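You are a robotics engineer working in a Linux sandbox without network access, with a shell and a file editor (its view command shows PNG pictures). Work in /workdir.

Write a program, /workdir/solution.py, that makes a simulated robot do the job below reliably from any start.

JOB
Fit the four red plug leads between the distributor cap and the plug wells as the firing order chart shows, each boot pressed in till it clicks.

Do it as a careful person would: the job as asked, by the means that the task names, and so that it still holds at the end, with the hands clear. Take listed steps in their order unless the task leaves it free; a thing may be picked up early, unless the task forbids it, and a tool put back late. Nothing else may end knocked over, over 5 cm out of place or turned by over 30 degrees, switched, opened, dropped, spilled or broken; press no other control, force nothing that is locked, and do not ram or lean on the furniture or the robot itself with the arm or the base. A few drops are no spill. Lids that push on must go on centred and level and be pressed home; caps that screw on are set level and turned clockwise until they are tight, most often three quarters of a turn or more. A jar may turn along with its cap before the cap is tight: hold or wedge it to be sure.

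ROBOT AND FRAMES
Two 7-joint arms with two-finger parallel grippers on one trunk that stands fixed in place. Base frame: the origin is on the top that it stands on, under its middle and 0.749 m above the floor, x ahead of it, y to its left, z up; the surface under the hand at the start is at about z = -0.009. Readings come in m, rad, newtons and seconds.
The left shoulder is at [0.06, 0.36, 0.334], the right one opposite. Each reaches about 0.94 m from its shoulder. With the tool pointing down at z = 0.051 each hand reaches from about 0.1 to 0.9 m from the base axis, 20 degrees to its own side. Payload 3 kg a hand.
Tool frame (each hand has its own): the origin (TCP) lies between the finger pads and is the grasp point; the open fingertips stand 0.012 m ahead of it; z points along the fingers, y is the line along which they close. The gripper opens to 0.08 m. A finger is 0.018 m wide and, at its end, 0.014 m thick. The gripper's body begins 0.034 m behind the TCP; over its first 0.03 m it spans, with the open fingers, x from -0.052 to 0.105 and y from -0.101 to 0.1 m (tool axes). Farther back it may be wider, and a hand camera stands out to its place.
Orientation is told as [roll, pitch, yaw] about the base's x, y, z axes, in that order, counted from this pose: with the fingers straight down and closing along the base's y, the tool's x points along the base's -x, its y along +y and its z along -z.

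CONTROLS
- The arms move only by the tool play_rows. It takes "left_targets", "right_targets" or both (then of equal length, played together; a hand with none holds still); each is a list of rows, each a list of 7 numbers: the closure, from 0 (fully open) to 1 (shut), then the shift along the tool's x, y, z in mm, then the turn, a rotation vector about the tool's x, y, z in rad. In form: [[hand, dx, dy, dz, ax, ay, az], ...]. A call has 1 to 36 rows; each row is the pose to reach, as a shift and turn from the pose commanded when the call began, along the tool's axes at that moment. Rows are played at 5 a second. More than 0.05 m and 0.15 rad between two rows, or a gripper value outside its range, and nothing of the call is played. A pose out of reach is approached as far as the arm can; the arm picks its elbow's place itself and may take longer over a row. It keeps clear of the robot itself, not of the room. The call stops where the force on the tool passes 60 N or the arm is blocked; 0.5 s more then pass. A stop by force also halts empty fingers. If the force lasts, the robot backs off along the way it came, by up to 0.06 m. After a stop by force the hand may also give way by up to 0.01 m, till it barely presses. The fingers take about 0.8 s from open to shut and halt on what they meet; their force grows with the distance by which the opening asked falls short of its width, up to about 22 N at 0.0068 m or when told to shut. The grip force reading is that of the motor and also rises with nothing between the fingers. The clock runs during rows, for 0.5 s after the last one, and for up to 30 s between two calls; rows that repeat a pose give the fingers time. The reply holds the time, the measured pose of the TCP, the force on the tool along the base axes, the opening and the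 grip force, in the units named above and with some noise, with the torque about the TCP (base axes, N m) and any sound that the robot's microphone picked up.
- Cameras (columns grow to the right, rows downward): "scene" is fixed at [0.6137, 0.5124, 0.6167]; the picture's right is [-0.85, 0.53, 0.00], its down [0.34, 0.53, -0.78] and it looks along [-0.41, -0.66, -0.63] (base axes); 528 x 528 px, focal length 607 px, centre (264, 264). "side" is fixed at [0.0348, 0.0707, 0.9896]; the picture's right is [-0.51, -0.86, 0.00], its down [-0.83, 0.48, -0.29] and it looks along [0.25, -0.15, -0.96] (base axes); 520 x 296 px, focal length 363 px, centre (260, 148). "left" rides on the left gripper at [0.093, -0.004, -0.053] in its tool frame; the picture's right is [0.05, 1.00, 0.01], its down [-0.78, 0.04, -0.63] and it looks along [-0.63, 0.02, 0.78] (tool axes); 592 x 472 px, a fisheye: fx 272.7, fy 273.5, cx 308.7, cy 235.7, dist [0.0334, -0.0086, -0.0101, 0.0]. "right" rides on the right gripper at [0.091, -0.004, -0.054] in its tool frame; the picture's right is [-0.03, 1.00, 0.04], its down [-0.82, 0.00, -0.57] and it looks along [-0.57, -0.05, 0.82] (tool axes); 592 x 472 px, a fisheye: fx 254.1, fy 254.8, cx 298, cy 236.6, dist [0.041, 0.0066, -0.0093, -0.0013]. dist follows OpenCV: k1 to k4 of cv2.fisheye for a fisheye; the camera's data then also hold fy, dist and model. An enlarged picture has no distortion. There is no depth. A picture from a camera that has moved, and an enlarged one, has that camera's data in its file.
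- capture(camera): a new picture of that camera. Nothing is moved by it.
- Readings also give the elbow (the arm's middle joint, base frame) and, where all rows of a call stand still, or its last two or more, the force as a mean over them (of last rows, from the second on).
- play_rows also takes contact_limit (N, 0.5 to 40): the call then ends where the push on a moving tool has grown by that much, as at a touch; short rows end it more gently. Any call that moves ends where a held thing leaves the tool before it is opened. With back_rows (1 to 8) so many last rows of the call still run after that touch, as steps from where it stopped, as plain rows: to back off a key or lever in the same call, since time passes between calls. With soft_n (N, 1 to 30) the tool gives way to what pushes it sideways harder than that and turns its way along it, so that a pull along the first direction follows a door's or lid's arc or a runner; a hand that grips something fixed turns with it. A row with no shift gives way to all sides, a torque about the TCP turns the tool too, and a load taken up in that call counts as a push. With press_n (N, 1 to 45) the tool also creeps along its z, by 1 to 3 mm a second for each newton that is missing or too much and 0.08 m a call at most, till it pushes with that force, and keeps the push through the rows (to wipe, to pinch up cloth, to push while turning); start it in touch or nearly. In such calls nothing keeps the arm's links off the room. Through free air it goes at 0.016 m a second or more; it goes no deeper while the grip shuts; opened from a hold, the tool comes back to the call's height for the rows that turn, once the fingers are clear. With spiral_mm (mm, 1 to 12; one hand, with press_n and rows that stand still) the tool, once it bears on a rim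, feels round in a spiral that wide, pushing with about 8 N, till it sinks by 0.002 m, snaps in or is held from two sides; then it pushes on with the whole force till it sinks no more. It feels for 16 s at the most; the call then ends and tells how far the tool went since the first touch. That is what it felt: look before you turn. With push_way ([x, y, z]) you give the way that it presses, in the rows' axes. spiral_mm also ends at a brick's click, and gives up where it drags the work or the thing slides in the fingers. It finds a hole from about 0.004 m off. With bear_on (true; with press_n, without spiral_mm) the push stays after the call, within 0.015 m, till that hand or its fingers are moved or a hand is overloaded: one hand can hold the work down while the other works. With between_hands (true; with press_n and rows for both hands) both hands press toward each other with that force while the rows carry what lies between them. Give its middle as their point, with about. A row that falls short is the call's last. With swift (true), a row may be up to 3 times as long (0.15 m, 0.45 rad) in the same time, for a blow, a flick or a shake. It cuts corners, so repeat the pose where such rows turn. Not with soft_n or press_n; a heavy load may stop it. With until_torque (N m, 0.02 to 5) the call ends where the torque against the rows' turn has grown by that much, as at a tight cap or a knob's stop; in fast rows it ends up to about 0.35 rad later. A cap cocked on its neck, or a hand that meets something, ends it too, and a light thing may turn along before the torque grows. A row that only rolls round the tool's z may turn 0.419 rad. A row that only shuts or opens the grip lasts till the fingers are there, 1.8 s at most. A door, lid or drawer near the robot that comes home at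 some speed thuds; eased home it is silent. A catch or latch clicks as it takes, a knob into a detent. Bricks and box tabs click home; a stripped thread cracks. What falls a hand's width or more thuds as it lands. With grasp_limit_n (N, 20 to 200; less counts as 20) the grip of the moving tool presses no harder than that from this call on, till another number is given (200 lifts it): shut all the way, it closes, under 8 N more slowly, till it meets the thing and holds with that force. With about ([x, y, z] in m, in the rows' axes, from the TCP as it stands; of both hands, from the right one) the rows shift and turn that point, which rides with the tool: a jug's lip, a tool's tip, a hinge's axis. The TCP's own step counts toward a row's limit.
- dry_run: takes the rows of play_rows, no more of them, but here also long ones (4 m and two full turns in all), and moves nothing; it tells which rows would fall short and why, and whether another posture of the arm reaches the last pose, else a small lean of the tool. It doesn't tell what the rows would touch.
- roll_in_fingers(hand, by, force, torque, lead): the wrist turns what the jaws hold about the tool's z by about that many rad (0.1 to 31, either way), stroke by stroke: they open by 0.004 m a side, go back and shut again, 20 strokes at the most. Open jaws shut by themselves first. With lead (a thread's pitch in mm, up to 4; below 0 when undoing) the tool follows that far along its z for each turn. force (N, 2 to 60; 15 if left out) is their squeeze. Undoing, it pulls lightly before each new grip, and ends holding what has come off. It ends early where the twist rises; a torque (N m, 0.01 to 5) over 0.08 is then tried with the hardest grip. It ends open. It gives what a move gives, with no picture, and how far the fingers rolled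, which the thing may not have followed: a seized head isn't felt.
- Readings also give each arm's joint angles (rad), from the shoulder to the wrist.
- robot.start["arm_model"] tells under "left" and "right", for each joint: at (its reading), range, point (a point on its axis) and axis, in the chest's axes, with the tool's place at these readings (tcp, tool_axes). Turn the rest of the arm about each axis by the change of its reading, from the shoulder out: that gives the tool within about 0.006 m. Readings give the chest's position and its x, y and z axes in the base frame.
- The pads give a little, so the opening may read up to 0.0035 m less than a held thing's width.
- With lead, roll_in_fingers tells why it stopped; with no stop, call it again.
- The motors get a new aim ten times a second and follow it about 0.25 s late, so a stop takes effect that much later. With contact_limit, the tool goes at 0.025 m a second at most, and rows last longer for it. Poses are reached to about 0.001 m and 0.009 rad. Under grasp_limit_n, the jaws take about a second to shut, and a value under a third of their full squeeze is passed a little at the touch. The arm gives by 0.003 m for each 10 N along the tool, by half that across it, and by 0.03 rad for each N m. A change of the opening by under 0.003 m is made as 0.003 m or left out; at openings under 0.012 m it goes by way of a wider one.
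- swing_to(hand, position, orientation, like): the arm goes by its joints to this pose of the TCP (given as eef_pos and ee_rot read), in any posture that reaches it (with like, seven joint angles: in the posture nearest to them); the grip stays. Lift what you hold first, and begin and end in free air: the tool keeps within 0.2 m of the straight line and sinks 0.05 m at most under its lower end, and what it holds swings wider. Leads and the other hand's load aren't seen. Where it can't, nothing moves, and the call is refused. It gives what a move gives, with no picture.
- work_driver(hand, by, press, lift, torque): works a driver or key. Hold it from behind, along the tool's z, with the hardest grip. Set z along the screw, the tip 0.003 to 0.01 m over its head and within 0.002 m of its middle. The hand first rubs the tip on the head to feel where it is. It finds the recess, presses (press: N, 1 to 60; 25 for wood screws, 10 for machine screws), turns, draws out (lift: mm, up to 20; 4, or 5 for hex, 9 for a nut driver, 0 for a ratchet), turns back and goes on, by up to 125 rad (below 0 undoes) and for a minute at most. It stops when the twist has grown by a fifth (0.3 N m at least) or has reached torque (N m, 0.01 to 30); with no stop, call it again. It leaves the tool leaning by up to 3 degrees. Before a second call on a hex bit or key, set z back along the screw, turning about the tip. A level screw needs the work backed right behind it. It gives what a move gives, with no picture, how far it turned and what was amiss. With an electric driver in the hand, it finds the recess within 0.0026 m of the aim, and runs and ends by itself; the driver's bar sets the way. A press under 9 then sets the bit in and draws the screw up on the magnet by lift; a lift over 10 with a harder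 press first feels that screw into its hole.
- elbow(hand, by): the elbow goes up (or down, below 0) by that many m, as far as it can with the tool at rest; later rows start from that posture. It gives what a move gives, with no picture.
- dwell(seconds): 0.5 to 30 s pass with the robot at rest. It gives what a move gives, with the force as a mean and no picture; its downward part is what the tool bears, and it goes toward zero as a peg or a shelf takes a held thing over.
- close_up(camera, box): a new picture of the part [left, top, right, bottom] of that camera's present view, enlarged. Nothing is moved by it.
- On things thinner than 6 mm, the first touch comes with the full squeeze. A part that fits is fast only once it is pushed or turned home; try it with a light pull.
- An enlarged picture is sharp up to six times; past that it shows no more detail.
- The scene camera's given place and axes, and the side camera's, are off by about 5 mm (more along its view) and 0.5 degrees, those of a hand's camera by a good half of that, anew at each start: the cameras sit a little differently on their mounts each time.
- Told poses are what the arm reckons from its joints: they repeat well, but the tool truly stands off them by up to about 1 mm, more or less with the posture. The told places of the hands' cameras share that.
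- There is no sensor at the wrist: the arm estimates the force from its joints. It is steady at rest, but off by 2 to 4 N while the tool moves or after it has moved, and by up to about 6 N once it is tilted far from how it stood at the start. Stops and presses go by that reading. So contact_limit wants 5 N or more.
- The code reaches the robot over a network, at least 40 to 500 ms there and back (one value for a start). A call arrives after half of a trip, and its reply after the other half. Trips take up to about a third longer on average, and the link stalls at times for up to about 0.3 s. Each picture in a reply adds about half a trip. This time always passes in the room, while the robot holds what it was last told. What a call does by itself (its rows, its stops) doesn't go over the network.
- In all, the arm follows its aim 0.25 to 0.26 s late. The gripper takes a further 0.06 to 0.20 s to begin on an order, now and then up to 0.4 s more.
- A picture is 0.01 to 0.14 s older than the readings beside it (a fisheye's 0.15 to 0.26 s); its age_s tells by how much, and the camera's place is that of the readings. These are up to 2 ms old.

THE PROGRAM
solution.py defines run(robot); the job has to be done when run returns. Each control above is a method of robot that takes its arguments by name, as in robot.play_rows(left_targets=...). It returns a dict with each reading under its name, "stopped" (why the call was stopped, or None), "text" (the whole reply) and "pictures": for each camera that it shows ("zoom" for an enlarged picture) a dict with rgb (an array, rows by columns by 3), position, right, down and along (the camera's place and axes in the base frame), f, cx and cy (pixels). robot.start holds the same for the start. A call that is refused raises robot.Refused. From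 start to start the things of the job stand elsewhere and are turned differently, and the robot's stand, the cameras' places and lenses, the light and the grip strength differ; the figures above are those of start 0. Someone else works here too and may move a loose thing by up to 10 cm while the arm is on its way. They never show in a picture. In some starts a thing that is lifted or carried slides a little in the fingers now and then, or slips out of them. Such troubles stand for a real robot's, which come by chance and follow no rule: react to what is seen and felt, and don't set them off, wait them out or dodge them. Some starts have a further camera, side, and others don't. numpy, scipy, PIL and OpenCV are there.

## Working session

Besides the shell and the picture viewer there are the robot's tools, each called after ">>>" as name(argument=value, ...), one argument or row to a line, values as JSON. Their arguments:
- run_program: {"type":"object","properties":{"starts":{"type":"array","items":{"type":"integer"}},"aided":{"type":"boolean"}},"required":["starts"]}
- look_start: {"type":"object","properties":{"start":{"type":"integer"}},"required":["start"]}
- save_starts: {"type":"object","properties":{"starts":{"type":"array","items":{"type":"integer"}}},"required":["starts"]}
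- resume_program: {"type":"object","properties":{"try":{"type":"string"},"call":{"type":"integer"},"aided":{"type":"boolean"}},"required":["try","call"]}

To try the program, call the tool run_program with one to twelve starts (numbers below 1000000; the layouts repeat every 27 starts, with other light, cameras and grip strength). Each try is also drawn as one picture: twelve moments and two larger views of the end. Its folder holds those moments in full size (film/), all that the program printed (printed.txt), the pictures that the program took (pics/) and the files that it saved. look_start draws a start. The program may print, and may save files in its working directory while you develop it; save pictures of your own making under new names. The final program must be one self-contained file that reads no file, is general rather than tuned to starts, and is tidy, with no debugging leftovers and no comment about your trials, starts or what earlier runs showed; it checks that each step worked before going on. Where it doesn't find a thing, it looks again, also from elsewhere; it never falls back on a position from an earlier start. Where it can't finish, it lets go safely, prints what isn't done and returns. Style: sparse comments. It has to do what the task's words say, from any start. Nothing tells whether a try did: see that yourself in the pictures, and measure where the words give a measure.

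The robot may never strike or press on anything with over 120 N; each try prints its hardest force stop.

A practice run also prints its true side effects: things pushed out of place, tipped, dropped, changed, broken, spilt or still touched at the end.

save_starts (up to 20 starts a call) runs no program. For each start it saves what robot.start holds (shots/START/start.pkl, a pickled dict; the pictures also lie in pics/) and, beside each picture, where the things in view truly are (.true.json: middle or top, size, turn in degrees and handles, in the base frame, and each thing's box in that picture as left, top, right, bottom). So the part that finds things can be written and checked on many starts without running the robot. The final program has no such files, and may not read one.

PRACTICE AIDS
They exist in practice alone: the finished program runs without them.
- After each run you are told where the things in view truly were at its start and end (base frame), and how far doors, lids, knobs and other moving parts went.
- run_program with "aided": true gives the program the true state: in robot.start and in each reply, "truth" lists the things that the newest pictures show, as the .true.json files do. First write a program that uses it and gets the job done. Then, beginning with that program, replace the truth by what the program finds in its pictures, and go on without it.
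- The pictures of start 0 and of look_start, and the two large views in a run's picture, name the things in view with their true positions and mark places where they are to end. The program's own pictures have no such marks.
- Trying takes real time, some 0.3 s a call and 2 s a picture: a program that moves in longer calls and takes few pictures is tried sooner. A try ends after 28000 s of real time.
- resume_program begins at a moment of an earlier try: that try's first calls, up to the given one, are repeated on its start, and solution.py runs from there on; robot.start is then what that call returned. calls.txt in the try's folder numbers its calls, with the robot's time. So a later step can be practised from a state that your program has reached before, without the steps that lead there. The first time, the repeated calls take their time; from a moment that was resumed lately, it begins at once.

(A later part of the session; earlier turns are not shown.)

```bash
cd /workdir; cat dev/parts/80_act*
```

```text
# ---------------------------------------------------------------- handling a boot

def look_in_hand(rig, hand, held, cameras, strict=True):
    """Where the boot really sits in the fingers."""
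    if rig.width(hand) < 2 * held.kind.radius - 0.005:
        raise Trouble("the boot slipped out of the fingers")
    pose = rig.pose(hand)
    views = [rig.zoom(camera, pose.world(held.at(0.4 * held.kind.length)), 0.8 * held.kind.length) for camera in cameras]
    for view in views:
        features(view)
        view.pose = pose.inverse().then(view.pose)
    seen = measure_held(views, held)
    A = frame(held.way, [0, 1, 0])
    dbg("HELD", len(views), "%.2f" % seen.score, "tip", ((seen.tip - held.tip) @ A * 1000).round(1), "tilt", np.degrees(seen.way @ A)[:2].round(1))
    keep("held%03d" % len(rig.robot.calls), (views, held, seen, pose))
    if seen.score < 0.12 and strict:
        raise Trouble("the boot is not seen in the fingers")
    return seen if seen.score >= 0.12 else held


def drift(rig, hand, boot):
    """How far a boot is off its expected place, as far as one camera can tell."""
    view = rig.zoom(hand, boot.middle, 0.06)
    seen = fit_boot([view], boot, 0.003, 0.025)
    sight = unit(boot.middle - view.pose.p)
    shift = across(seen.middle - boot.middle, sight)
    dbg("PRE", "%.2f" % seen.score, (shift * 1000).round(1), seen.way - boot.way)
    keep("pre%03d" % len(rig.robot.calls), (view, boot, seen))
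    if seen.score < 0.3 or norm(shift) > 0.008:
        raise Trouble("the boot is no longer where it was")
    lying = boot.middle[2] < rig.stand.table + 2 * boot.kind.radius
    return shift - lying * sight * shift[2] / min(sight[2], -0.5)


def close_on(rig, plan):
    excess = rig.grip(plan.hand, 0) - plan.grasp.thickness
    dbg("WIDTH", excess, plan.grasp.thickness)
    if not -0.005 < excess < (0.8 * plan.grasp.thickness if plan.hole is None else 0.005):
        raise Trouble("the fingers did not close on the lead")


def settle_grip(rig, plan):
    """Closing may squeeze a boot along its axis; take it anew till it sits as planned."""
    hand, held = plan.hand, plan.grasp.held
    for _ in range(2):
        slip = (look_in_hand(rig, hand, held, [hand], strict=False).middle - held.middle) @ held.way
        if -0.002 < slip < 0.004:
            return
        dbg("REGRIP", round(slip * 1000, 1))
        pose = rig.pose(hand)
        rig.grip(hand, rig.width(hand) + 0.007)
        rig.slide(hand, pose.shifted(slip * pose.R @ held.way), step=0.003, contact_limit=8)
        close_on(rig, plan)


def pick_up(rig, plan):
    hand, grasp = plan.hand, plan.grasp
    rig.park(other_hand(hand))
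    rig.grip(hand, grasp.opening)
    if not rig.travel(hand, plan.path[:1]):
        raise Trouble("no free way to the lead")
    goal = grasp.pose.shifted(drift(rig, hand, plan.boot) if grasp.on_boot else 0)
    if rig.slide(hand, goal.shifted(0.35 * (grasp.above.p - grasp.pose.p)), step=0.012):
        raise Trouble("the hand met something on its way down")
    rig.slide(hand, goal, step=0.004, contact_limit=8)
    if norm(rig.pose(hand).p - goal.p) > 0.005:
        raise Trouble("the hand did not get down to the lead")
    close_on(rig, plan)
    if plan.hole is not None:
        settle_grip(rig, plan)
    if rig.slide(hand, grasp.above, step=0.005, contact_limit=15):
        raise Trouble("the lead was lost while lifting it")


def set_down(rig, hand, pose):
    rig.slide(hand, pose, step=0.005, contact_limit=7)


def carry(rig, plan):
    try:
        rig.follow(plan.hand, plan.path[1:])
    except Trouble:
        if norm(rig.pose(plan.hand).p - plan.grasp.above.p) < 0.02:
            set_down(rig, plan.hand, plan.grasp.pose)
        raise
    if rig.width(plan.hand) < 0.002:
        raise Trouble("the lead slipped out of the fingers")


def hover(rig, hand, held, mouth, height):
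    """Hold the boot upright with its tip at that height over a hole; gives the pose that has it home."""
    for swerve in (0, 0.1, -0.1, 0.2, -0.2, 0.35, -0.35, 0.5, -0.5):
        pose = rig.pose(hand)
        seat = seat_pose(held, mouth, turn(swerve * UP) @ heading_of(pose))
        heights = [max(height, (pose.world(held.tip)[2] - mouth[2] + height) / 2), height]
        stages = [seat.shifted((held.kind.plug + h) * UP) for h in heights]
        if hand_costs(rig, hand, [seat.shifted(0.003 * UP)], [rig.width(hand)], -0.003)[0] < np.inf and rig.can_slide(hand, *stages, seat):
            rig.insist(rig.slide(hand, *stages, step=0.005, contact_limit=20))
            return seat
    raise Trouble("the boot cannot be brought upright over its hole")


def bear_on(rig, hand, held, seat, rest, forces):
    """Push on a boot in its hole with one force after the other, or pull (below 0), yielding to side loads and tilt."""
    upright = seat.R
    for force in forces:
        pose, (load, torque) = rig.pose(hand), rig.wrench(hand) - rest
        lever = pose.R @ held.at(0.3 * held.kind.plug)
        tilt = across(torque - np.cross(lever, load), UP)
        upright = turn(0.035 * max(0, norm(tilt) - 0.1) * unit(tilt)) @ upright
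        tight = abs(force) > 45
        twists = tight * 0.06 * np.array([0, 1, 1, -1, -1, 1, 1, 0, 0])
        spins = across(turn_of(upright @ pose.R.T), UP) + twists[:, None] * UP
        shift = 0.00013 * across(load, UP) - tight * 0.00017 * (force - rig.wrench(hand)[0, 2]) * UP
        options = {} if tight else dict(press_n=abs(force), push_way=(pose.R.T @ -UP * np.sign(force)).tolist())
        rig.play(hand, [Pose(turn(spin) @ pose.R, pose.p + shift - np.cross(spin, lever)) for spin in spins], **options)
        A = frame(UP, heading_of(seat))
        dbg("PRESS", force, rig.sounds, ((rig.pose(hand).p - seat.p) @ A * 1000).round(1), np.degrees(turn_of(rig.pose(hand).R @ seat.R.T) @ A)[:2].round(1), ((rig.wrench(hand) - rest)[0] @ A).round())
        yield force, rig.pose(hand).p[2] - seat.p[2]


def press(rig, hand, held, seat):
    """Feel for the hole and push the boot in till it clicks, or else draw it out again; tells whether it clicked."""
    rig.sounds, rest, plug = "", rig.wrench(hand), held.kind.plug
    rig.play(hand, [rig.pose(hand)] * 11, press_n=12, spiral_mm=4, push_way=(seat.R.T @ -UP).tolist())
    off = rig.pose(hand).p - seat.p
    dbg("PRESS0", rig.sounds, (off @ frame(UP, heading_of(seat)) * 1000).round(1))
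    if "snap" not in rig.sounds and norm(off[:2]) < 0.005 and off[2] < plug + 0.002:
        for force, height in bear_on(rig, hand, held, seat, rest, [14, 21, 27, 33, 39, 45, 45] + [50] * 10):
            if "snap" in rig.sounds or height < -0.006 or (force > 25 and height > plug - 0.003):
                break
        for _, height in bear_on(rig, hand, held, seat, rest, [4, -6, -12, -18, -25, -32, -39, -45] + [-48] * 10):
            if "snap" in rig.sounds or height > plug:
                break
    return "snap" in rig.sounds


def insert(rig, plan, cameras):
    hand, held, mouth = plan.hand, plan.grasp.held, rig.stand.holes[plan.hole]
    for _ in range(3):
        held = look_in_hand(rig, hand, held, cameras)
        if norm(rig.pose(hand).R @ held.way + UP) > 0.06:
            hover(rig, hand, held, mouth, 0.04)
            held = look_in_hand(rig, hand, held, cameras)
        seat = hover(rig, hand, held, mouth, 0.003)
        if press(rig, hand, held, seat):
            return Boot(held.kind, mouth - held.kind.plug * UP, -UP, 1.0, plan.hole)
        keep("fail%03d" % len(rig.robot.calls), [rig.zoom(c, mouth, 0.045) for c in cameras])
        pose = rig.pose(hand)
        clear = pose.shifted((seat.p[2] - pose.p[2] + held.kind.plug + 0.04) * UP)
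        rig.insist(rig.slide(hand, clear, step=0.005, contact_limit=20))
    raise Trouble("the boot did not click")


def arch(first, second, length, play):
    """Spheres that cover the cable from a boot to its mate, which is dragged along if it is loose."""
    t, span = np.linspace(0, 1, 30)[:, None], across(second.root - first.root, UP)
    end = second.root - (not second.seated) * max(0, norm(span) - 0.65 * length) * unit(span)
    for lever in np.arange(0.02, 0.4, 0.01):
        line = ((1 - t) ** 2 * (1 + 2 * t) * first.root + t ** 2 * (3 - 2 * t) * end
                - 3 * lever * t * (1 - t) * ((1 - t) * first.way + t * second.seated * second.way))
        if norm(np.diff(line, axis=0)).sum() > length:
            break
    return np.hstack([line, CABLE_RADIUS + play * (4 * t * (1 - t) if second.seated else t)])


def fit(rig, lead, plan, seated):
    """Press the held boot home under the other hand's camera, or else take it back to the bench."""
    hand, other, boot = plan.hand, other_hand(plan.hand), plan.grasp.held.moved(rig.pose(plan.hand))
    cable = arch(boot, lead.mate(boot), lead.length, 0.07)
    try:
        watched = rig.watch(other, boot.at(0.005), heading_of(plan.goal), cable)
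        seated.append(insert(rig, plan, HANDS if watched else [hand]))
    except Trouble as trouble:
        dbg("TROUBLE0", trouble)
        if rig.width(hand) > 0.002:
            rig.insist(rig.slide(hand, rig.arms[hand].pose(plan.path[-1]), step=0.005, contact_limit=20))
            with rig.minding(cable):
                rig.park(other)
            rig.follow(hand, plan.path[-2::-1])
            set_down(rig, hand, plan.grasp.pose)
        raise
    rig.hard = np.vstack([rig.hard, seated[-1].balls()])
    with rig.minding(cable):
        rig.rise(other)


def withdraw(rig, hand, opening, away):
    """Let go and move the hand out into free air."""
    rig.grip(hand, max(opening, rig.width(hand) + 0.009))
    backward = -rig.pose(hand).R[:, 2]
    rig.back_off(hand, 0.035, backward)
    if hand_costs(rig, hand, [rig.pose(hand)], [0.06], 0)[0] < 0.5:
        rig.grip(hand, 0.06)
    rig.back_off(hand, 0.06, backward + 0.5 * UP + away)
    rig.rise(hand)


# ---------------------------------------------------------------- the job

def next_steps(bench, wiring, seated):
    """The (lead, boot, hole) that could be done next."""
    filled = {boot.hole for boot in seated}
    for _, tower, well in wiring:
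        if tower not in filled:
            return [(lead, lead.short, tower) for lead in bench.leads
                    if not lead.short.seated and lead.long.hole == (well if well in filled else None)]
        if well not in filled:
            return [(lead, lead.long, well) for lead in bench.leads if lead.short.hole == tower and not lead.long.seated]
    return []


def choose(rig, bench, steps):
    """The lead to take and the plan for it: fit its boot, or else lay it where it can be taken better."""
    def rank(step):
        """Leads on top come first, then those beside the stand, which the fitted ones would shut in."""
        return round(bench.burden(step[0]), 1), rig.stand.pose.local(step[1].middle)[0] < -0.12

    found = []
    for _, group in itertools.groupby(sorted(steps, key=rank), key=rank):
        group = list(group)
        for lead, boot, hole in group:
            rig.hard, rig.soft = bench.obstacles(lead)
            plans = (plan_fitting(rig, hand, boot, lead.mate(boot), hole, lead.line) for hand in HANDS if boot.score > 0.3)
            found += [(lead, plan) for plan in plans if plan]
        for lead, boot, hole in group if all(plan.cost > EASY for _, plan in found) else ():
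            rig.hard, rig.soft = bench.obstacles(lead)
            places = resting_places(rig, lead, boot, hole)
            plans = (plan_shifting(rig, hand, lead, end, places) for hand in HANDS for end in (lead.short, lead.long))
            found += [(lead, plan) for plan in plans if plan]
        if any(plan.cost < 2 * EASY for _, plan in found):
            break
    rig.hard, rig.soft = bench.obstacles()
    if not found:
        raise Trouble("no way to take the next boot" if steps else "the next lead was not made out")
    return min(found, key=lambda item: item[1].cost)


def carry_out(rig, bench, lead, plan, seated):
    hand, mate, count = plan.hand, lead.mate(plan.boot), len(seated)
    try:
        pick_up(rig, plan)
        rig.hard, rig.soft = bench.obstacles(lead)
        carry(rig, plan)
        if plan.hole is None:
            set_down(rig, hand, plan.goal)
        else:
            fit(rig, lead, plan, seated)
    finally:
        if rig.closure[hand] == 1 or norm(rig.pose(hand).p - plan.grasp.pose.p) < 0.05:
            boot, home = plan.grasp.held.moved(rig.pose(hand)), len(seated) > count
            if mate.seated and home:
                rig.soft = np.vstack([rig.soft, arch(boot, mate, lead.length, 0.01)])
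            rig.soft[:, 3] += 0.03 * ramp(rig.soft[:, 2] - rig.stand.table, 0.12, 0.22)
            withdraw(rig, hand, 0 if home else plan.grasp.opening + 0.004, 0.5 * unit(across(boot.root - mate.root, UP)))


def work(rig, wiring, seated):
    setbacks, lengths = 0, []
    for turn_number in range(36):
        plan = None
        try:
            views = scan(rig, 0.012 * min(1 + setbacks, 4))
            dbg("CHECK", [round(float(seat_score(views, boot)), 2) for boot in seated])
            seated[:] = [boot for boot in seated if seat_score(views, boot) > 0.35]
            bench = study(views, rig.stand, seated, wiring, lengths)
            rig.hard, rig.soft = bench.obstacles()
            keep("scan%02d" % turn_number, dict(views=views, stand=rig.stand, seated=seated, boots=bench.boots, cloud=bench.cloud, leads=bench.leads, call=len(rig.robot.calls)))
            dbg("SCAN", turn_number, len(views), " ".join("%s%.2f" % (b.kind.name[0], b.score) for b in bench.boots if not b.seated), [(l.short.hole, l.long.hole, round(float(l.length), 3), int(np.ceil(bench.burden(l)))) for l in bench.leads])
            if len(seated) == 8 or setbacks == 6:
                return
            lead, plan = choose(rig, bench, next_steps(bench, wiring, seated))
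            dbg("PLAN", turn_number, "h%s" % plan.hole, plan.boot.kind.name, rig.stand.pose.local(plan.boot.middle).round(3), plan.boot.way.round(2), describe(plan, rig.stand), "#%d" % len(rig.robot.calls))
            carry_out(rig, bench, lead, plan, seated)
            setbacks = 0
        except Trouble as trouble:
            dbg("TROUBLE", trouble)
            print("Looking again: %s." % trouble)
            setbacks += 1
            rig.failed += [plan] if plan else []


def run(robot):
    rig, wiring, seated = Rig(robot), [], []
    try:
        locate_stand(rig)
        wiring = read_wiring(rig, measure_stand(rig))
        work(rig, wiring, seated)
        for hand in HANDS:
            rig.park(hand)
    except Trouble as trouble:
        print("Stopped: %s." % trouble)
    filled = {boot.hole for boot in seated}
    missing = ["%s %d" % (name, number) for number, *holes in sorted(wiring)
               for name, hole in zip(("tower", "well"), holes) if hole not in filled]
    print("All four leads are fitted." if len(filled) == 8 else "Not done: no boot in %s." % (", ".join(missing) or "any hole"))
```

```bash
cd /workdir; cat dev/parts/50_rig*; cat dev/parts/60_survey*; cat dev/parts/45_room.py
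```

```text
# ---------------------------------------------------------------- moving and looking

MARGINS = np.array([0.012, 0.02])  # room kept to rigid things and to cables


class Rig:
    """The robot, with what is known of the room around it."""

    def __init__(self, robot):
        self.robot, self.reading = robot, robot.start
        chest = Pose(np.array(robot.start["chest axes"], float).T, np.array(robot.start["chest position"]))
        self.arms = {h: Arm(robot.start["arm_model"][h], chest) for h in HANDS}
        self.closure = {h: 0.0 for h in HANDS}
        self.white = {h: np.ones(3, np.float32) for h in HANDS}
        self.trim = {h: Pose(np.eye(3), np.zeros(3)) for h in HANDS}
        self.lens = {h: View(robot.capture(camera=h)["pictures"][h], h) for h in HANDS}
        self.told_mount = {h: self.pose(h).inverse().then(self.lens[h].pose) for h in HANDS}
        self.shell = {h: hand_spheres(self.told_mount[h].p) for h in HANDS}
        self.proven = {h: [self.joints(h)] for h in HANDS}
        self.random = np.random.default_rng(0)
        self.stand = None
        self.hard = self.soft = np.zeros((0, 4))
        self.sounds, self.failed = "", []

    def pose(self, hand):
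        R = Rotation.from_euler("xyz", self.reading[hand + "_ee_rot"]).as_matrix() @ TOOL_DOWN
        return Pose(R, np.array(self.reading[hand + "_eef_pos"], float))

    def joints(self, hand):
        return np.array(self.reading[hand + "_joint angles"], float)

    def width(self, hand):
        return self.reading[hand + "_width"]

    def wrench(self, hand):
        return np.array([self.reading[hand + "_ft_force"], self.reading[hand + "_torque"]], float)

    def mount(self, hand):
        return self.told_mount[hand].then(self.trim[hand])

    def take(self, reply):
        self.reading = reply
        self.sounds += "".join(line for line in reply["text"].splitlines() if line.startswith("heard"))
        if "out of reach" in reply["text"]:
            raise Trouble("a pose was out of reach")
        return reply["stopped"]

    def rows(self, hand, poses):
        now = self.pose(hand)
        return [[self.closure[hand], *(1000 * now.local(p.p)).tolist(), *turn_of(now.R.T @ p.R).tolist()]
                for p in poses]

    def play(self, hand, poses, **options):
        for k in range(0, len(poses), 36):
            stopped = self.take(self.robot.play_rows(**{hand + "_targets": self.rows(hand, poses[k:k + 36])}, **options))
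            if stopped:
                return stopped
        return None

    def slide(self, hand, *goals, step=0.02, **options):
        poses = [pose for a, b in zip((self.pose(hand),) + goals, goals) for pose in a.line_to(b, step, 0.1)]
        return self.play(hand, poses + poses[-1:], **options)

    def can_slide(self, hand, *goals):
        q = [self.joints(hand)]
        for a, b in zip((self.pose(hand),) + goals, goals):
            for pose in a.line_to(b, 0.02, 0.1):
                solved, reached = self.arms[hand].solve(pose.R, pose.p, q[-1])
                if not reached[0] or norm(solved[0] - q[-1]) > 0.6:
                    return False
                q.append(solved[0])
        gaps = self.arm_gap(hand, np.array(q))
        return gaps.min() > min(-0.003, gaps[0] - 0.002)

    def grip(self, hand, opening):
        self.closure[hand] = float(np.clip(1 - opening / 0.08, 0, 1))
        self.play(hand, [self.pose(hand)] * 2)
        return self.width(hand)

    def balls(self, hand):
        shape = np.vstack([finger_spheres(self.width(hand)), self.shell[hand]])
        centres, radii = self.arms[hand].body(self.joints(hand), shape)
        centres[0, :len(shape)] = self.pose(hand).world(shape[:, :3])
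        return np.column_stack([centres[0], radii])

    def view(self, hand, data):
        view = View(data, hand)
        view.rgb /= self.white[hand]
        view.pose = view.pose.then(self.trim[hand])
        view.robot = np.vstack([self.balls(h) for h in HANDS])
        return view

    def look(self, hand):
        return self.view(hand, self.robot.capture(camera=hand)["pictures"][hand])

    def zoom(self, hand, point, radius):
        """An enlarged picture of what lies within that radius of a point."""
        lens = self.lens[hand]
        lens.pose = self.pose(hand).then(self.mount(hand))
        half = np.clip(lens.f[0] * np.arctan(radius / norm(point - lens.pose.p)) / 1.1, 45, 145)
        middle = np.clip(lens.project(point), half, np.array(lens.rgb.shape[1::-1]) - half)
        box = np.round([*(middle - half), *(middle + half)]).astype(int).tolist()
        return self.view(hand, self.robot.close_up(camera=hand, box=box)["pictures"]["zoom"])

    @contextmanager
    def minding(self, balls):
        """For a while, keep clear of these spheres too."""
        first = len(self.soft)
        self.soft = np.vstack([self.soft, balls])
        try:
            yield
        finally:
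            self.soft = np.delete(self.soft, first + np.arange(len(balls)), axis=0)

    def room(self, points):
        """Distance to whatever does not give way, the bench top aside."""
        shoulders = [arm.points[0] for arm in self.arms.values()]
        return np.min([robot_distance(points, shoulders), stand_distance(points, self.stand),
                       backdrop_distance(points, self.stand), sphere_gap(points, self.hard)], axis=0)

    def arm_gap(self, hand, q, floor=0.0):
        """Least room between the arm, fingers aside, and anything rigid but the other arm."""
        centres, radii = self.arms[hand].body(q, self.shell[hand])
        large = radii > 0.03
        gap = np.minimum(self.room(centres) - 0.005 * large,
                         centres[..., 2] - self.stand.table - np.where(large, 0.03, floor)) - radii
        own = norm(centres[:, ~large, None] - centres[:, None, -7:]) - radii[-7:] - radii[~large, None]
        return np.minimum(gap.min(axis=1), own.min(axis=(1, 2)) - 0.01)

    def free_gaps(self, hand, q, apart=0.025):
        """Least room of the whole arm to anything rigid, and to the cables."""
        fingers = finger_spheres(self.width(hand))
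        centres, radii = self.arms[hand].body(q, np.vstack([fingers, self.shell[hand]]))
        tips = centres[:, :len(fingers)]
        own = np.minimum(self.room(tips) - fingers[:, 3], tips[..., 2] - self.stand.table - 0.035)
        other = sphere_gap(centres, self.balls(other_hand(hand)), 0.3) - radii - apart
        return np.column_stack([np.min([self.arm_gap(hand, q, 0.03), own.min(axis=1), other.min(axis=1)], axis=0),
                                (sphere_gap(centres, self.soft) - radii).min(axis=1)])

    def postures(self, hand, goal, count=75):
        """Different postures that reach a pose without touching anything rigid, the easiest first."""
        arm, now = self.arms[hand], self.joints(hand)
        proven = self.random.choice(self.proven[hand][-60:], count // 2)
        seeds = np.vstack([now, now + self.random.normal(0, 0.5, (count // 3, 7)), self.random.normal(proven, 0.15),
                           self.random.uniform(arm.low, arm.high, (count, 7)) * [0.6, 1, 0.6, 1, 0.9, 1, 1]])
        q, reached = arm.solve(goal.R, goal.p, seeds)
        q = q[reached]
        q = q[self.arm_gap(hand, q) > 0]
        q = q[np.argsort(arm.strain(q) + 0.1 * norm(q - now))]
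        q = q[[k for k in range(len(q)) if norm(q[:k] - q[k]).min(initial=9) > 0.25]]
        self.proven[hand] += list(q)
        return q

    def passable(self, hand, start, ends):
        """Which swings from one posture to others keep clear, and the room at both their ends."""
        ends = np.atleast_2d(ends)
        q = np.linspace(start + 0 * ends, ends, int(np.abs(ends - start).max() / 0.04) + 3).reshape(-1, 7)
        gaps = self.free_gaps(hand, q).reshape(-1, len(ends), 2)
        places = self.arms[hand].forward(q)[1].reshape(-1, len(ends), 3)
        near_ends = np.min([gaps[k] - 0.003 + 0.12 * norm(places - places[k])[..., None] for k in (0, -1)], axis=0)
        return np.all(gaps >= np.minimum(MARGINS, near_ends), axis=(0, 2)), gaps[0], gaps[-1]

    def way_out(self, hand, q):
        """Postures that lead from q, step by step, up into the free air above the work."""
        arm, chain, count = self.arms[hand], [q], 40
        for _ in range(14):
            pose = arm.pose(chain[-1])
            if pose.p[2] > self.stand.table + 0.32:
                break
            size, noise = self.random.uniform(0.2, 1, (count, 1)), self.random.normal(size=(count, 13))
            ends = arm.solve(turn(0.15 * size * noise[:, :3]) @ pose.R, pose.p + size * (0.05 * UP + 0.035 * noise[:, 3:6]),
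                             chain[-1] + 0.08 * size * noise[:, 6:], 3)[0]
            clear, before, after = self.passable(hand, chain[-1], ends)
            clear &= np.all(after >= np.minimum(MARGINS, before), axis=1)
            merit = arm.forward(ends)[1][:, 2] + np.minimum(after, 0.04) @ [1.5, 2.5] - 0.02 * arm.strain(ends)
            if clear.any():
                chain.append(ends[clear][merit[clear].argmax()])
        return chain

    def bridge(self, hand, start, goal):
        """Up to two postures by which the arm gets from start to goal; None if there are none."""
        arm = self.arms[hand]
        if self.passable(hand, start, goal)[0]:
            return []
        for spread in (0.3, 0.5, 0.8):
            nodes = start + self.random.uniform(0, 1, (80, 1)) * (goal - start) + self.random.normal(0, spread, (80, 7))
            nodes = np.clip(nodes, arm.low + 0.15, arm.high - 0.15)
            nodes = nodes[np.all(self.free_gaps(hand, nodes) > MARGINS + 0.01, axis=1)]
            nodes = nodes[np.argsort(norm(nodes - start) + norm(nodes - goal))][:12]
            first, last = ([k for k, node in enumerate(nodes) if self.passable(hand, end, node)[0]] for end in (start, goal))
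            for i, j in sorted(itertools.product(first, last), key=lambda ij: (ij[0] != ij[1], sum(ij)))[:12]:
                if i == j or self.passable(hand, nodes[i], nodes[j])[0]:
                    return [nodes[i], nodes[j]][i == j:]
        return None

    def straightened(self, hand, chain):
        """The chain without its first posture and without those that can be skipped."""
        route, at = [], 0
        while at < len(chain) - 1:
            skips = (k for k in range(len(chain) - 1, at + 1, -1) if self.passable(hand, chain[at], chain[k])[0])
            at = next(skips, at + 1)
            route.append(chain[at])
        return route

    def route(self, hand, goals):
        """Postures that lead through free air to one of the goals; None if there are none."""
        for goal in goals[:4]:
            if self.passable(hand, self.joints(hand), goal)[0]:
                return [goal]
        for goal in itertools.islice(itertools.cycle(goals), 4):
            up, down = self.way_out(hand, self.joints(hand)), self.way_out(hand, goal)[::-1]
            between = self.bridge(hand, up[-1], down[0])
            if between is not None:
                return self.straightened(hand, up + between + down)
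        return None

    def hops(self, hand, start, end):
        """Postures that cut a swing into short pieces wherever it comes near a cable."""
        q = np.linspace(start, end, int(np.abs(end - start).max() / 0.015) + 2)
        centres = self.arms[hand].body(q, self.shell[hand][:26])[0][:, :26]
        way = np.cumsum(norm(np.diff(centres, axis=0)).max(axis=1) * (self.free_gaps(hand, q[1:])[:, 1] < 0.035))
        return [*q[1:-2][np.diff(np.ceil(way[:-1] / 0.03)) > 0], end]

    def follow(self, hand, route):
        """Swing along a route; where the arm is caught, it goes back and shuns that spot."""
        trail = [self.joints(hand)]
        try:
            for end in route:
                for q in self.hops(hand, trail[-1], end):
                    self.swing(hand, q)
                    if norm(self.wrench(hand)[0]) > 12:
                        raise Trouble("something pulled at the %s hand" % hand)
                trail.append(end)
        except Trouble:
            self.soft = np.vstack([self.soft, spheres(self.pose(hand).p, 0.02)])
            for q in trail[::-1]:
                self.swing(hand, q)
            raise

    def travel(self, hand, goals):
        """Go to one of the postures; tells whether there was a way."""
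        route = self.route(hand, goals)
        self.follow(hand, route or [])
        return route is not None

    def rise(self, hand):
        self.follow(hand, self.straightened(hand, self.way_out(hand, self.joints(hand))))

    def swing(self, hand, q, depth=2):
        arm, start = self.arms[hand], self.joints(hand)
        track = arm.forward(np.linspace(start, q, 12))[1]
        bulge = norm(track - np.linspace(track[0], track[-1], 12)).max()
        if depth == 0 or (bulge < 0.15 and track[:, 2].min() > min(track[0, 2], track[-1, 2]) - 0.04):
            goal = arm.pose(q)
            angles = Rotation.from_matrix(goal.R @ TOOL_DOWN).as_euler("xyz")
            try:
                return self.insist(self.take(self.robot.swing_to(hand=hand, position=goal.p.tolist(),
                                                                 orientation=angles.tolist(), like=q.tolist())))
            except self.robot.Refused:
                if depth == 0:
                    return self.insist(self.slide(hand, *map(arm.pose, np.linspace(start, q, 5)[1:])))
        self.swing(hand, (start + q) / 2, depth - 1)
        return self.swing(hand, q, depth - 1)

    @staticmethod
    def insist(stopped):
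        if stopped:
            raise Trouble("a move was %s" % stopped.split(";")[0])

    def back_off(self, hand, distance, toward):
        """Move straight into freer air, roughly in that direction."""
        arm, pose = self.arms[hand], self.pose(hand)
        ways = unit(unit(toward) + self.random.normal(0, 0.5, (40, 3)) * np.linspace(0, 1, 40)[:, None])
        q, merit = np.tile(self.joints(hand), (40, 1)), 0.03 * ways @ unit(toward)
        least = min(self.free_gaps(hand, q[0])[0, 0] - 0.002, 0.002)
        for share in np.linspace(0, 1, 7)[1:]:
            q, reached = arm.solve(pose.R, pose.p + share * distance * ways, q)
            gaps = np.minimum(self.free_gaps(hand, q), 0.02)
            merit += np.where(reached & (gaps[:, 0] > least), gaps @ [0.2, 0.1], -np.inf)
        if merit.max() > -np.inf:
            self.slide(hand, pose.shifted(distance * ways[merit.argmax()]), step=0.008, contact_limit=25)

    def park(self, hand):
        place = np.array([0.33, 0.58 if hand == "left" else -0.58, 0.44])
        if norm(self.pose(hand).p - place) > 0.03 and not self.travel(hand, self.postures(hand, Pose(TOOL_DOWN, place))):
            raise Trouble("no free way for the %s arm" % hand)

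    def peer(self, hand, eye, target, right=(0, 1, 0), dip=0.3):
        """Bring the camera to `eye`, or near it, with the target just clear of the fingers."""
        for stray in np.linspace(0, 1, 16):
            place = eye + stray * self.random.normal([0, 0, 0.03], [0.06, 0.08, 0.03])
            axes = frame(target - place, right) @ turn([0, 0, stray * self.random.normal(0, 0.6)]) @ turn([-dip, 0, 0])
            q = self.postures(hand, Pose(axes, place).then(self.mount(hand).inverse()))
            if self.travel(hand, q[self.free_gaps(hand, q).min(axis=1) > 0.02]):
                return True
        return False

    def watch(self, hand, target, blind, cable):
        """Bring the camera to where it has a free view of the target, across the direction `blind`."""
        arm, mount, count = self.arms[hand], self.mount(hand), 6000
        ways = unit(self.random.normal([0, 0, 0.7], [1, 1, 0.3], (count, 3)))
        distances = self.random.uniform(0.17, 0.42, count)
        R = frame(-ways, self.random.normal(size=(count, 3))) @ turn(self.random.uniform([-0.5, -0.6, 0], [0, 0.6, 0], (count, 3)))
        R = R @ mount.R.T
        p = target + distances[:, None] * ways - R @ mount.p
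        costs = 4 * distances + 2.5 * (ways @ blind) ** 2 + 2 * ways[:, 2] ** 2
        some = np.flatnonzero((R[:, 2, 2] < -0.55) & (np.abs(ways @ blind) < 0.8) & (ways[:, 2] < 0.8))
        steps = np.arange(0.016, 0.17, 0.008)
        sight = target + steps[:, None] * ways[some, None]
        costs[some] += 1.5 * ramp(sphere_gap(sight, self.soft).min(axis=1), 0.015, 0)
        free = np.minimum(self.room(sight), sphere_gap(sight, self.balls(other_hand(hand)))) > np.minimum(0.3 * steps, 0.015)
        some = some[free.all(axis=1)]
        q, reached = arm.solve(R[some], p[some], np.tile(self.joints(hand), (len(some), 1)))
        costs = costs[some] + arm.strain(q) + 0.1 * norm(q - self.joints(hand))
        with self.minding(cable):
            usable = reached & (self.free_gaps(hand, q, 0.06).min(axis=1) > 0.02)
            return self.travel(hand, q[usable][np.argsort(costs[usable])])


# ---------------------------------------------------------------- getting to know the work

def locate_stand(rig):
    def both(goals):
        lines = {h: rig.pose(h).line_to(goals[h], 0.04, 0.13) for h in HANDS}
        n = max(map(len, lines.values())) + 1
        rows = {h + "_targets": rig.rows(h, lines[h] + [goals[h]] * (n - len(lines[h]))) for h in HANDS}
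        if rig.take(rig.robot.play_rows(**rows)):
            raise Trouble("the arms were stopped on their way up")

    both({h: Pose(rig.pose(h).R, np.append(rig.pose(h).p[:2], 0.38)) for h in HANDS})
    views = []
    for x, y, pitch in ((0.42, 0.21, 0.75), (0.3, 0.21, 0.3), (0.45, 0.35, 0.6), (0.36, 0.16, 0.5)):
        both({h: Pose(turn([0, pitch, 0]) @ TOOL_DOWN, np.array([x, side * y, 0.37]))
              for h, side in zip(HANDS, (1, -1))})
        views += [rig.look(h) for h in HANDS]
        if len(views) == 2:
            for view in views:
                rig.white[view.camera] = white_of(view)
                view.rgb /= rig.white[view.camera]
        else:
            rig.stand = find_stand(views)
            if rig.stand:
                return
    raise Trouble("the engine stand was not found")


def measure_stand(rig):
    """Measure the holes from several sides with both cameras; gives the pictures."""
    stand = rig.stand
    wells, cap = stand.holes[:4].mean(axis=0), stand.holes[4:].mean(axis=0)
    middle = 0.62 * wells + 0.38 * cap
    views = []
    for hand, side in zip(HANDS, (1, -1)):
        shots = [(middle, [0, 0, 0.3], 0, 0.17), (cap, [-0.02, 0.03, 0.19], 1.1, 0.06),
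                 (wells, [-0.02, -0.04, 0.2], -1.1, 0.11), (middle, [-0.17, 0, 0.24], 0, 0.17),
                 (middle, [-0.15, 0.2 * side, 0.38], 0, 0.17), (middle, [0.08, 0.16 * side, 0.38], 0, 0.17)]
        rig.park(other_hand(hand))
        for target, offset, yaw, radius in shots:
            if rig.peer(hand, target + stand.pose.R @ offset, target, stand.pose.R @ turn(-yaw * UP)[:, 1], 0.2):
                views.append(rig.zoom(hand, target, radius * stand.scale))
    rig.stand, rig.trim = adjust(views, [spot_holes(view, stand, 0.02) for view in views], stand)
    for view in views:
        view.pose = view.pose.then(rig.trim[view.camera])
    return views


def read_wiring(rig, views):
    """The (number, tower, well) of each lead, those of the far towers first."""
    stand = rig.stand
    for hand, y in (("right", 0.05), ("right", -0.12), ("left", 0.22), ("left", 0.0), ("left", 0.35), ("right", -0.3)):
        rig.park(other_hand(hand))
        target = stand.pose.world(np.array([0.14, y, 0.12]))
        if rig.peer(hand, stand.pose.world(np.array([-0.17, 0.7 * y, 0.36])), target, stand.pose.R[:, 1]):
            clockwise = read_chart(rig.zoom(hand, target, 0.3))
            if clockwise:
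                break
    else:
        raise Trouble("the chart could not be read")
    first, wells = ringed_tower(views, stand), read_wells(views, stand)
    wiring = [(n, 4 + (first + clockwise.index(n) - clockwise.index(1)) % 4, wells.index(n)) for n in (1, 2, 3, 4)]
    return sorted(wiring, key=lambda item: (-TOWERS[item[1] - 4, 0], item[2]))


def scan(rig, stray):
    """Pictures of the bench from six places, which vary by about `stray`."""
    views = []
    sides = {"left": (0.22, (0.17, 0.31, 0.46)), "right": (-0.13, (0.2, 0.37, 0.52))}
    for hand in sorted(HANDS, key=lambda h: abs(rig.pose(h).p[1] - rig.stand.pose.p[1]) + rig.pose(h).p[2]):
        offset, places = sides[hand]
        y = rig.stand.pose.p[1] + offset
        for x in places:
            target = np.array([0.29, y - 0.15 * offset, 0.05])
            if rig.peer(hand, np.array([x, y, 0.46]) + rig.random.normal(0, stray, 3) * [1, 1, 0.3], target):
                enlarged = rig.zoom(hand, target, 0.35)
                views.append(fused(rig.look(hand), enlarged))
    if len(views) < 4:
        raise Trouble("the cameras could not be brought over the bench")
    return views


def bystanders(views, stand):
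    """Spheres that cover the light things beside and behind the stand, which hide the bench in every picture."""
    local = grid(np.arange(-0.3, 0.2, 0.008), np.arange(-0.44, 0.42, 0.008), np.arange(0.005, 0.14, 0.01))
    points = stand.pose.world(local)
    seen = hidden = 0
    for view in views:
        pixels = view.project(points)
        free = sample(features(view), pixels)[..., 3] > 0.9
        light = sample(cv2.morphologyEx(view.rgb.min(axis=-1), cv2.MORPH_CLOSE, np.ones((5, 5))), pixels)
        if free[..., 0].any():
            seen, hidden = seen + free, hidden + free * (light > 1.6 * np.median(light[..., 0][free[..., 0]]))
    solid = (seen >= 3) & (hidden >= 0.8 * seen)
    solid[..., :3] = ndimage.binary_opening(solid[..., 2], np.ones((2, 2)))[..., None]
    solid = np.minimum.accumulate(solid, axis=-1)
    x, y = local[..., 0] / stand.scale, local[..., 1] / stand.scale
    apart = (x > 0.06) | (y < -0.2) | ((x > 0) & (y > 0.2))
    return spheres(points[solid & ~ndimage.binary_erosion(solid) & apart] - 0.005 * UP, 0.009)


@dataclass
class Bench:
    """How the leads lie at present."""
    cloud: np.ndarray
    boots: list
    leads: list
    things: np.ndarray
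    table: float

    def obstacles(self, without=None):
        """Spheres for what must not be touched, and for the cables in the air, which give way."""
        cloud = np.vstack([self.cloud] + [lead.line for lead in self.leads])
        boots = self.boots
        if without:
            cloud = cloud[sphere_gap(cloud, spheres(without.line, 0)) > 0.0065]
            boots = [boot for boot in boots if boot is not without.short and boot is not without.long or boot.seated]
        low = cloud[:, 2] < self.table + 0.025
        hard = [self.things, spheres(cloud[low], CABLE_RADIUS)] + [boot.balls() for boot in boots]
        return np.vstack(hard), spheres(cloud[~low], CABLE_RADIUS)

    def burden(self, lead):
        """How often a lead passes under other loose ones; crossings near its short boot count more."""
        count, mine = 0, lead.course
        for theirs in (other.course for other in self.leads if other is not lead and not other.long.seated):
            apart = norm((mine[:, None] - theirs)[..., :2])
            labels, crossings = ndimage.label(apart < 0.006, np.ones((3, 3)))
            heights = [ndimage.uniform_filter1d(line[:, 2], 7) for line in (mine, theirs)]
            for k in range(crossings):
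                i, j = ndimage.minimum_position(apart, labels, k + 1)
                count += (heights[0][i] < heights[1][j]) * (1.5 - i / len(mine))
        return count


def seat_score(views, boot):
    """How clearly a cable still rises from a boot that was pressed home."""
    around = np.linspace(-0.003, 0.003, 5)
    return cable_score(views, boot.root + grid(around, around, [0.008, 0.014])).max(axis=(0, 1)).mean()


def study(views, stand, seated, wiring, lengths):
    cloud, kinds = cable_cloud(views, stand), [SHORT.scaled(stand.scale), LONG.scaled(stand.scale)]
    if len(cloud) < 20:
        raise Trouble("no leads are in view")
    boots = seated + find_boots(views, cloud, kinds, seated)
    leads = link_boots(views, boots, kinds, {tower: well for _, tower, well in wiring}, lengths)
    boots = [boot for boot in (boots if len(leads) < 4 else seated) if not any(lead.has(boot) for lead in leads)]
    boots += [boot for lead in leads for boot in (lead.short, lead.long)]
    for boot in boots:
        boot.tip[2] += max(0, stand.table - 0.0005 - np.min(boot.balls() @ [0, 0, 1, -1]))
    return Bench(cloud, boots, leads, bystanders(views, stand), stand.table)


# ---------------------------------------------------------------- obstacles

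def box_distance(points, low, high):
    d = np.maximum(np.array(low) - points, points - np.array(high))
    return norm(np.maximum(d, 0)) + np.minimum(d.max(axis=-1), 0)


def post_distance(points, centre, radius, top):
    d = np.stack([norm(points[..., :2] - centre) - radius, points[..., 2] - top], axis=-1)
    return norm(np.maximum(d, 0)) + np.minimum(d.max(axis=-1), 0)


def robot_distance(points, shoulders):
    """Distance to the trunk and to the arms' columns."""
    d = [box_distance(points, [-0.125, -0.04, -1], [0.083, 0.04, 0.116]),
         post_distance(points, [0, 0], 0.058, 0.07), post_distance(points, [0, 0], 0.035, 2)]
    for shoulder in shoulders:
        x, y, z = shoulder
        d += [post_distance(points, [x, y], 0.102, z), norm(points - shoulder) - 0.138,
              box_distance(points, [x - 0.16, y - 0.097, -1], [x + 0.078, y + 0.097, 0.06])]
    return np.min(d, axis=0)


def stand_distance(points, stand):
    p = stand.pose.local(points) / stand.scale
    cap = TOWERS[:, :2].mean(axis=0)
    d = [box_distance(p, [-0.057, -0.19, -1], [0.057, 0.19, 0.005]),
         box_distance(p, [-0.034, -0.175, -1], [0.034, 0.027, 0.0615]),
         box_distance(p, [-0.017, 0.1, -1], [0.017, 0.177, 0.043]),
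         post_distance(p, cap, 0.048, 0.045), post_distance(p, cap, 0.044, 0.061)]
    d += [post_distance(p, tower[:2], 0.008, 0.0785) for tower in TOWERS]
    return np.min(d, axis=0) * stand.scale


def backdrop_distance(points, stand):
    """Distance to the chart behind the stand and to the things on the bench beyond its far end."""
    p = stand.pose.local(points)
    return np.minimum(np.maximum(0.93 * (0.075 * stand.scale - p[..., 0]) + 0.36 * p[..., 2], p[..., 2] - 0.3),
                      np.maximum(p[..., 1] + 0.19 * stand.scale + 0.16, p[..., 2] - 0.16))
```

View /workdir/dev/v.png

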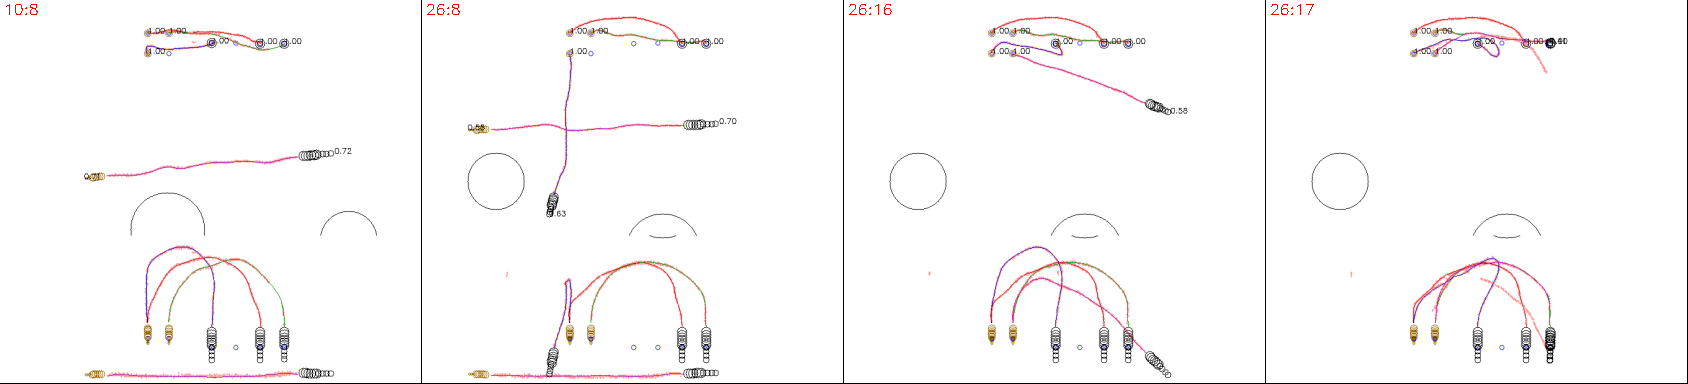

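View /workdir/dev/v2.png

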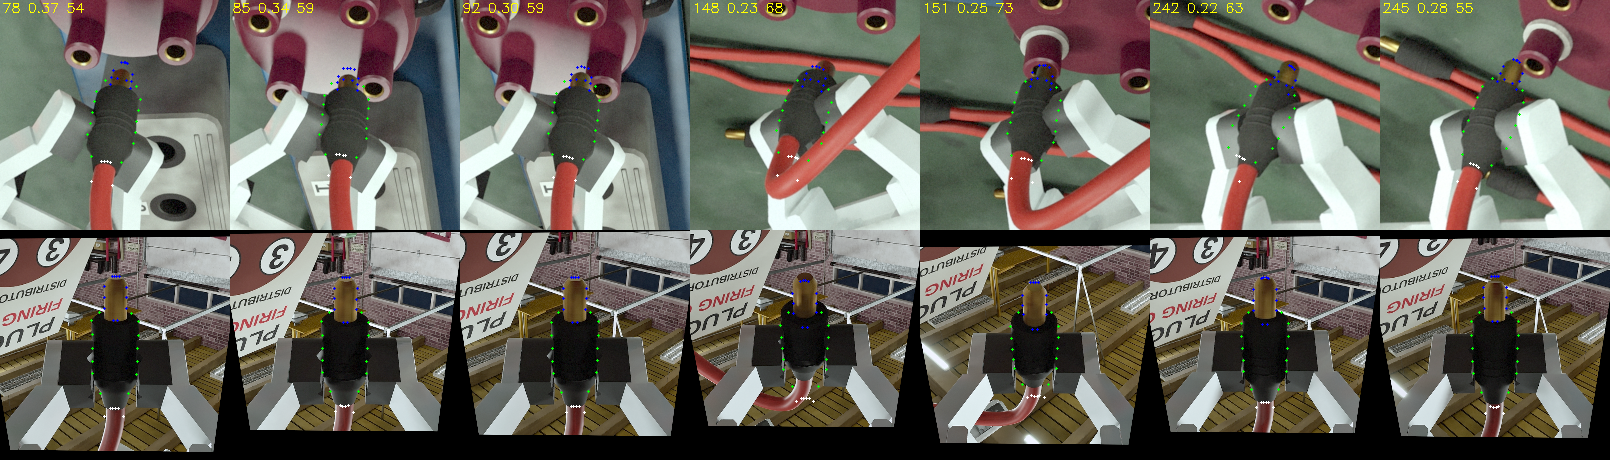

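```bash
cd /workdir; python3 dev/sum.py 020_start26 | cut -c1-260 | head -90
```

```text
== 020_start26
0) llllssss -- -- -- -- | h5 s (-10,19,0) r c5.7 g2.9 sl57 ro1 sk28 az45 #55 RG H1(.18,1mm,-7°) P P P T:the boot did not click
1) llllssss -- -- -- -- | h5 s (-10,20,0) r c6.0 g3.4 sl57 ro0 sk28 az45 #129 H2(.23,-1mm,-11°) H2(.25,3mm,-4°) T:the boot cannot be brought upright over 
2) llllssss -- -- -- -- | h- s (-10,20,0) l c7.1 g1.8 sl70 ro0 sk0 az118 #183
3) llllssss -- -- -- -- | h5 s (-10,26,0) r c3.2 g0.6 sl57 ro0 sk0 az45 #223 H2(.22,1mm,-5°) H2(.28,1mm,7°) P!
4) llllsss 5- -- -- -- | h2 l (-7,-14,3) r c3.2 g0.3 sl50 ro0 sk0 az22 #270 P21!
5) lllsss 52 -- -- -- | h6 s (-22,12,0) r c5.0 g0.8 sl50 ro0 sk15 az36 #323 P14!
6) lllss 52 6- -- --* | h3 l (-10,-17,4) r c1.7 g0.3 sl50 ro19 sk0 az17 #374 P27!
7) llss 52 63 -- -- | h4 s (-11,19,0) l c6.9 g3.9 sl57 ro3 sk28 az57 #429 H1(.21,-8mm,-2°) RG H1(.26,-6mm,-2°) RG H1(.38,-4mm,0°) P45!
8) lls 52 63 4- --* T:no way to take the next boot
9) lls 52 63 4- --* T:no way to take the next boot
10) lls 52 63 4- --* T:no way to take the next boot
11) lls 52 63 4- --* T:no way to take the next boot
12) lls 52 63 4- --* T:no way to take the next boot
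13) lls 52 63 4- --* | h0 l (-31,16,4) r c12.2 g1.6 sl57 ro-6 sk28 az-6 #593 H1(.61,-11mm,-4°) RG H2(.44,0mm,-6°) H2(.28,0mm,-5°) P P39!
14) ls 52 63 40 -- | h- s (-17,30,0) l c9.8 g5.1 sl50 ro0 sk5 az91 #681
15) ls 52 63 40 -- | h7 s (-7,36,0) r c4.3 g1.7 sl57 ro-1 sk-28 az-6 #722 RG H1(.22,4mm,0°) RG H2(.38,-8mm,-2°) P27!
16) l 52 63 40 7- | h1 l (-12,-20,3) r c5.7 g0.4 sl50 ro21 sk0 az12 #790 ref ref T:the boot cannot be brought upright over 
17) l 52* 63 40* 7- | h- l (0,-14,7) r c11.4 g2.5 sl57 ro0 sk0 az-130 #865 T:the lead was lost while lifting it
18) l 52* 63 40 7- | h1 l (-7,-14,4) r c7.0 g0.1 sl50 ro10 sk0 az12 #904 T:the boot cannot be brought upright over 
19) l 52* 63 40* 7- | h- l (0,-15,8) r c11.5 g1.9 sl86 ro-2 sk14 az-118 #967 T:the fingers did not close on the lead
20) l 52 63*(0.351) 40 7- | h- l (0,0,7) l c13.8 g3.9 sl45 ro0 sk-3 az-42 #1003 T:the lead was lost while lifting it
21) l 52 63*(0.354) 40* 7- | h- l (0,0,7) l c14.3 g5.5 sl46 ro-15 sk9 az7 #1034 T:the lead was lost while lifting it
22) l 52 63*(0.355) 40* 7-
cpu 940 rssMB 561
```

```bash
cd /workdir; grep -n -v "^  plan\|^   place\|^  shift" runs/020_start26/printed.txt | sed -n 1,75p | cut -c1-200; ls runs/020_start26 | head -80
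```

```text
1:Looking again: the boot did not click.
2:Looking again: the boot cannot be brought upright over its hole.
3:Looking again: no way to take the next boot.
4:Looking again: no way to take the next boot.
5:Looking again: no way to take the next boot.
6:Looking again: no way to take the next boot.
7:Looking again: no way to take the next boot.
8:Looking again: the boot cannot be brought upright over its hole.
9:Looking again: the lead was lost while lifting it.
10:Looking again: the boot cannot be brought upright over its hole.
11:Looking again: the fingers did not close on the lead.
12:Looking again: the lead was lost while lifting it.
13:Looking again: the lead was lost while lifting it.
14:Not done: no boot in well 2.
calls.txt
dbg.txt
fail080.bin
fail087.bin
fail094.bin
fail629.bin
film
film.png
held064.bin
held068.bin
held078.bin
held085.bin
held092.bin
held138.bin
held148.bin
held151.bin
held232.bin
held242.bin
held245.bin
held280.bin
held293.bin
held332.bin
held343.bin
held386.bin
held396.bin
held442.bin
held446.bin
held462.bin
held609.bin
held613.bin
held624.bin
held627.bin
held634.bin
held734.bin
held738.bin
held754.bin
held802.bin
held823.bin
held916.bin
held929.bin
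pics
pre060.bin
pre134.bin
pre188.bin
pre228.bin
pre276.bin
pre328.bin
pre382.bin
pre438.bin
pre605.bin
pre730.bin
pre798.bin
pre912.bin
printed.txt
rec00.bin
rec01.bin
rec02.bin
rec03.bin
rec04.bin
rec05.bin
rec06.bin
rec07.bin
rec08.bin
rec09.bin
rec10.bin
rec11.bin
rec12.bin
rec13.bin
rec14.bin
rec15.bin
rec16.bin
rec17.bin
rec18.bin
rec19.bin
rec20.bin
rec21.bin
rec22.bin
rec23.bin
rec24.bin
rec25.bin
```

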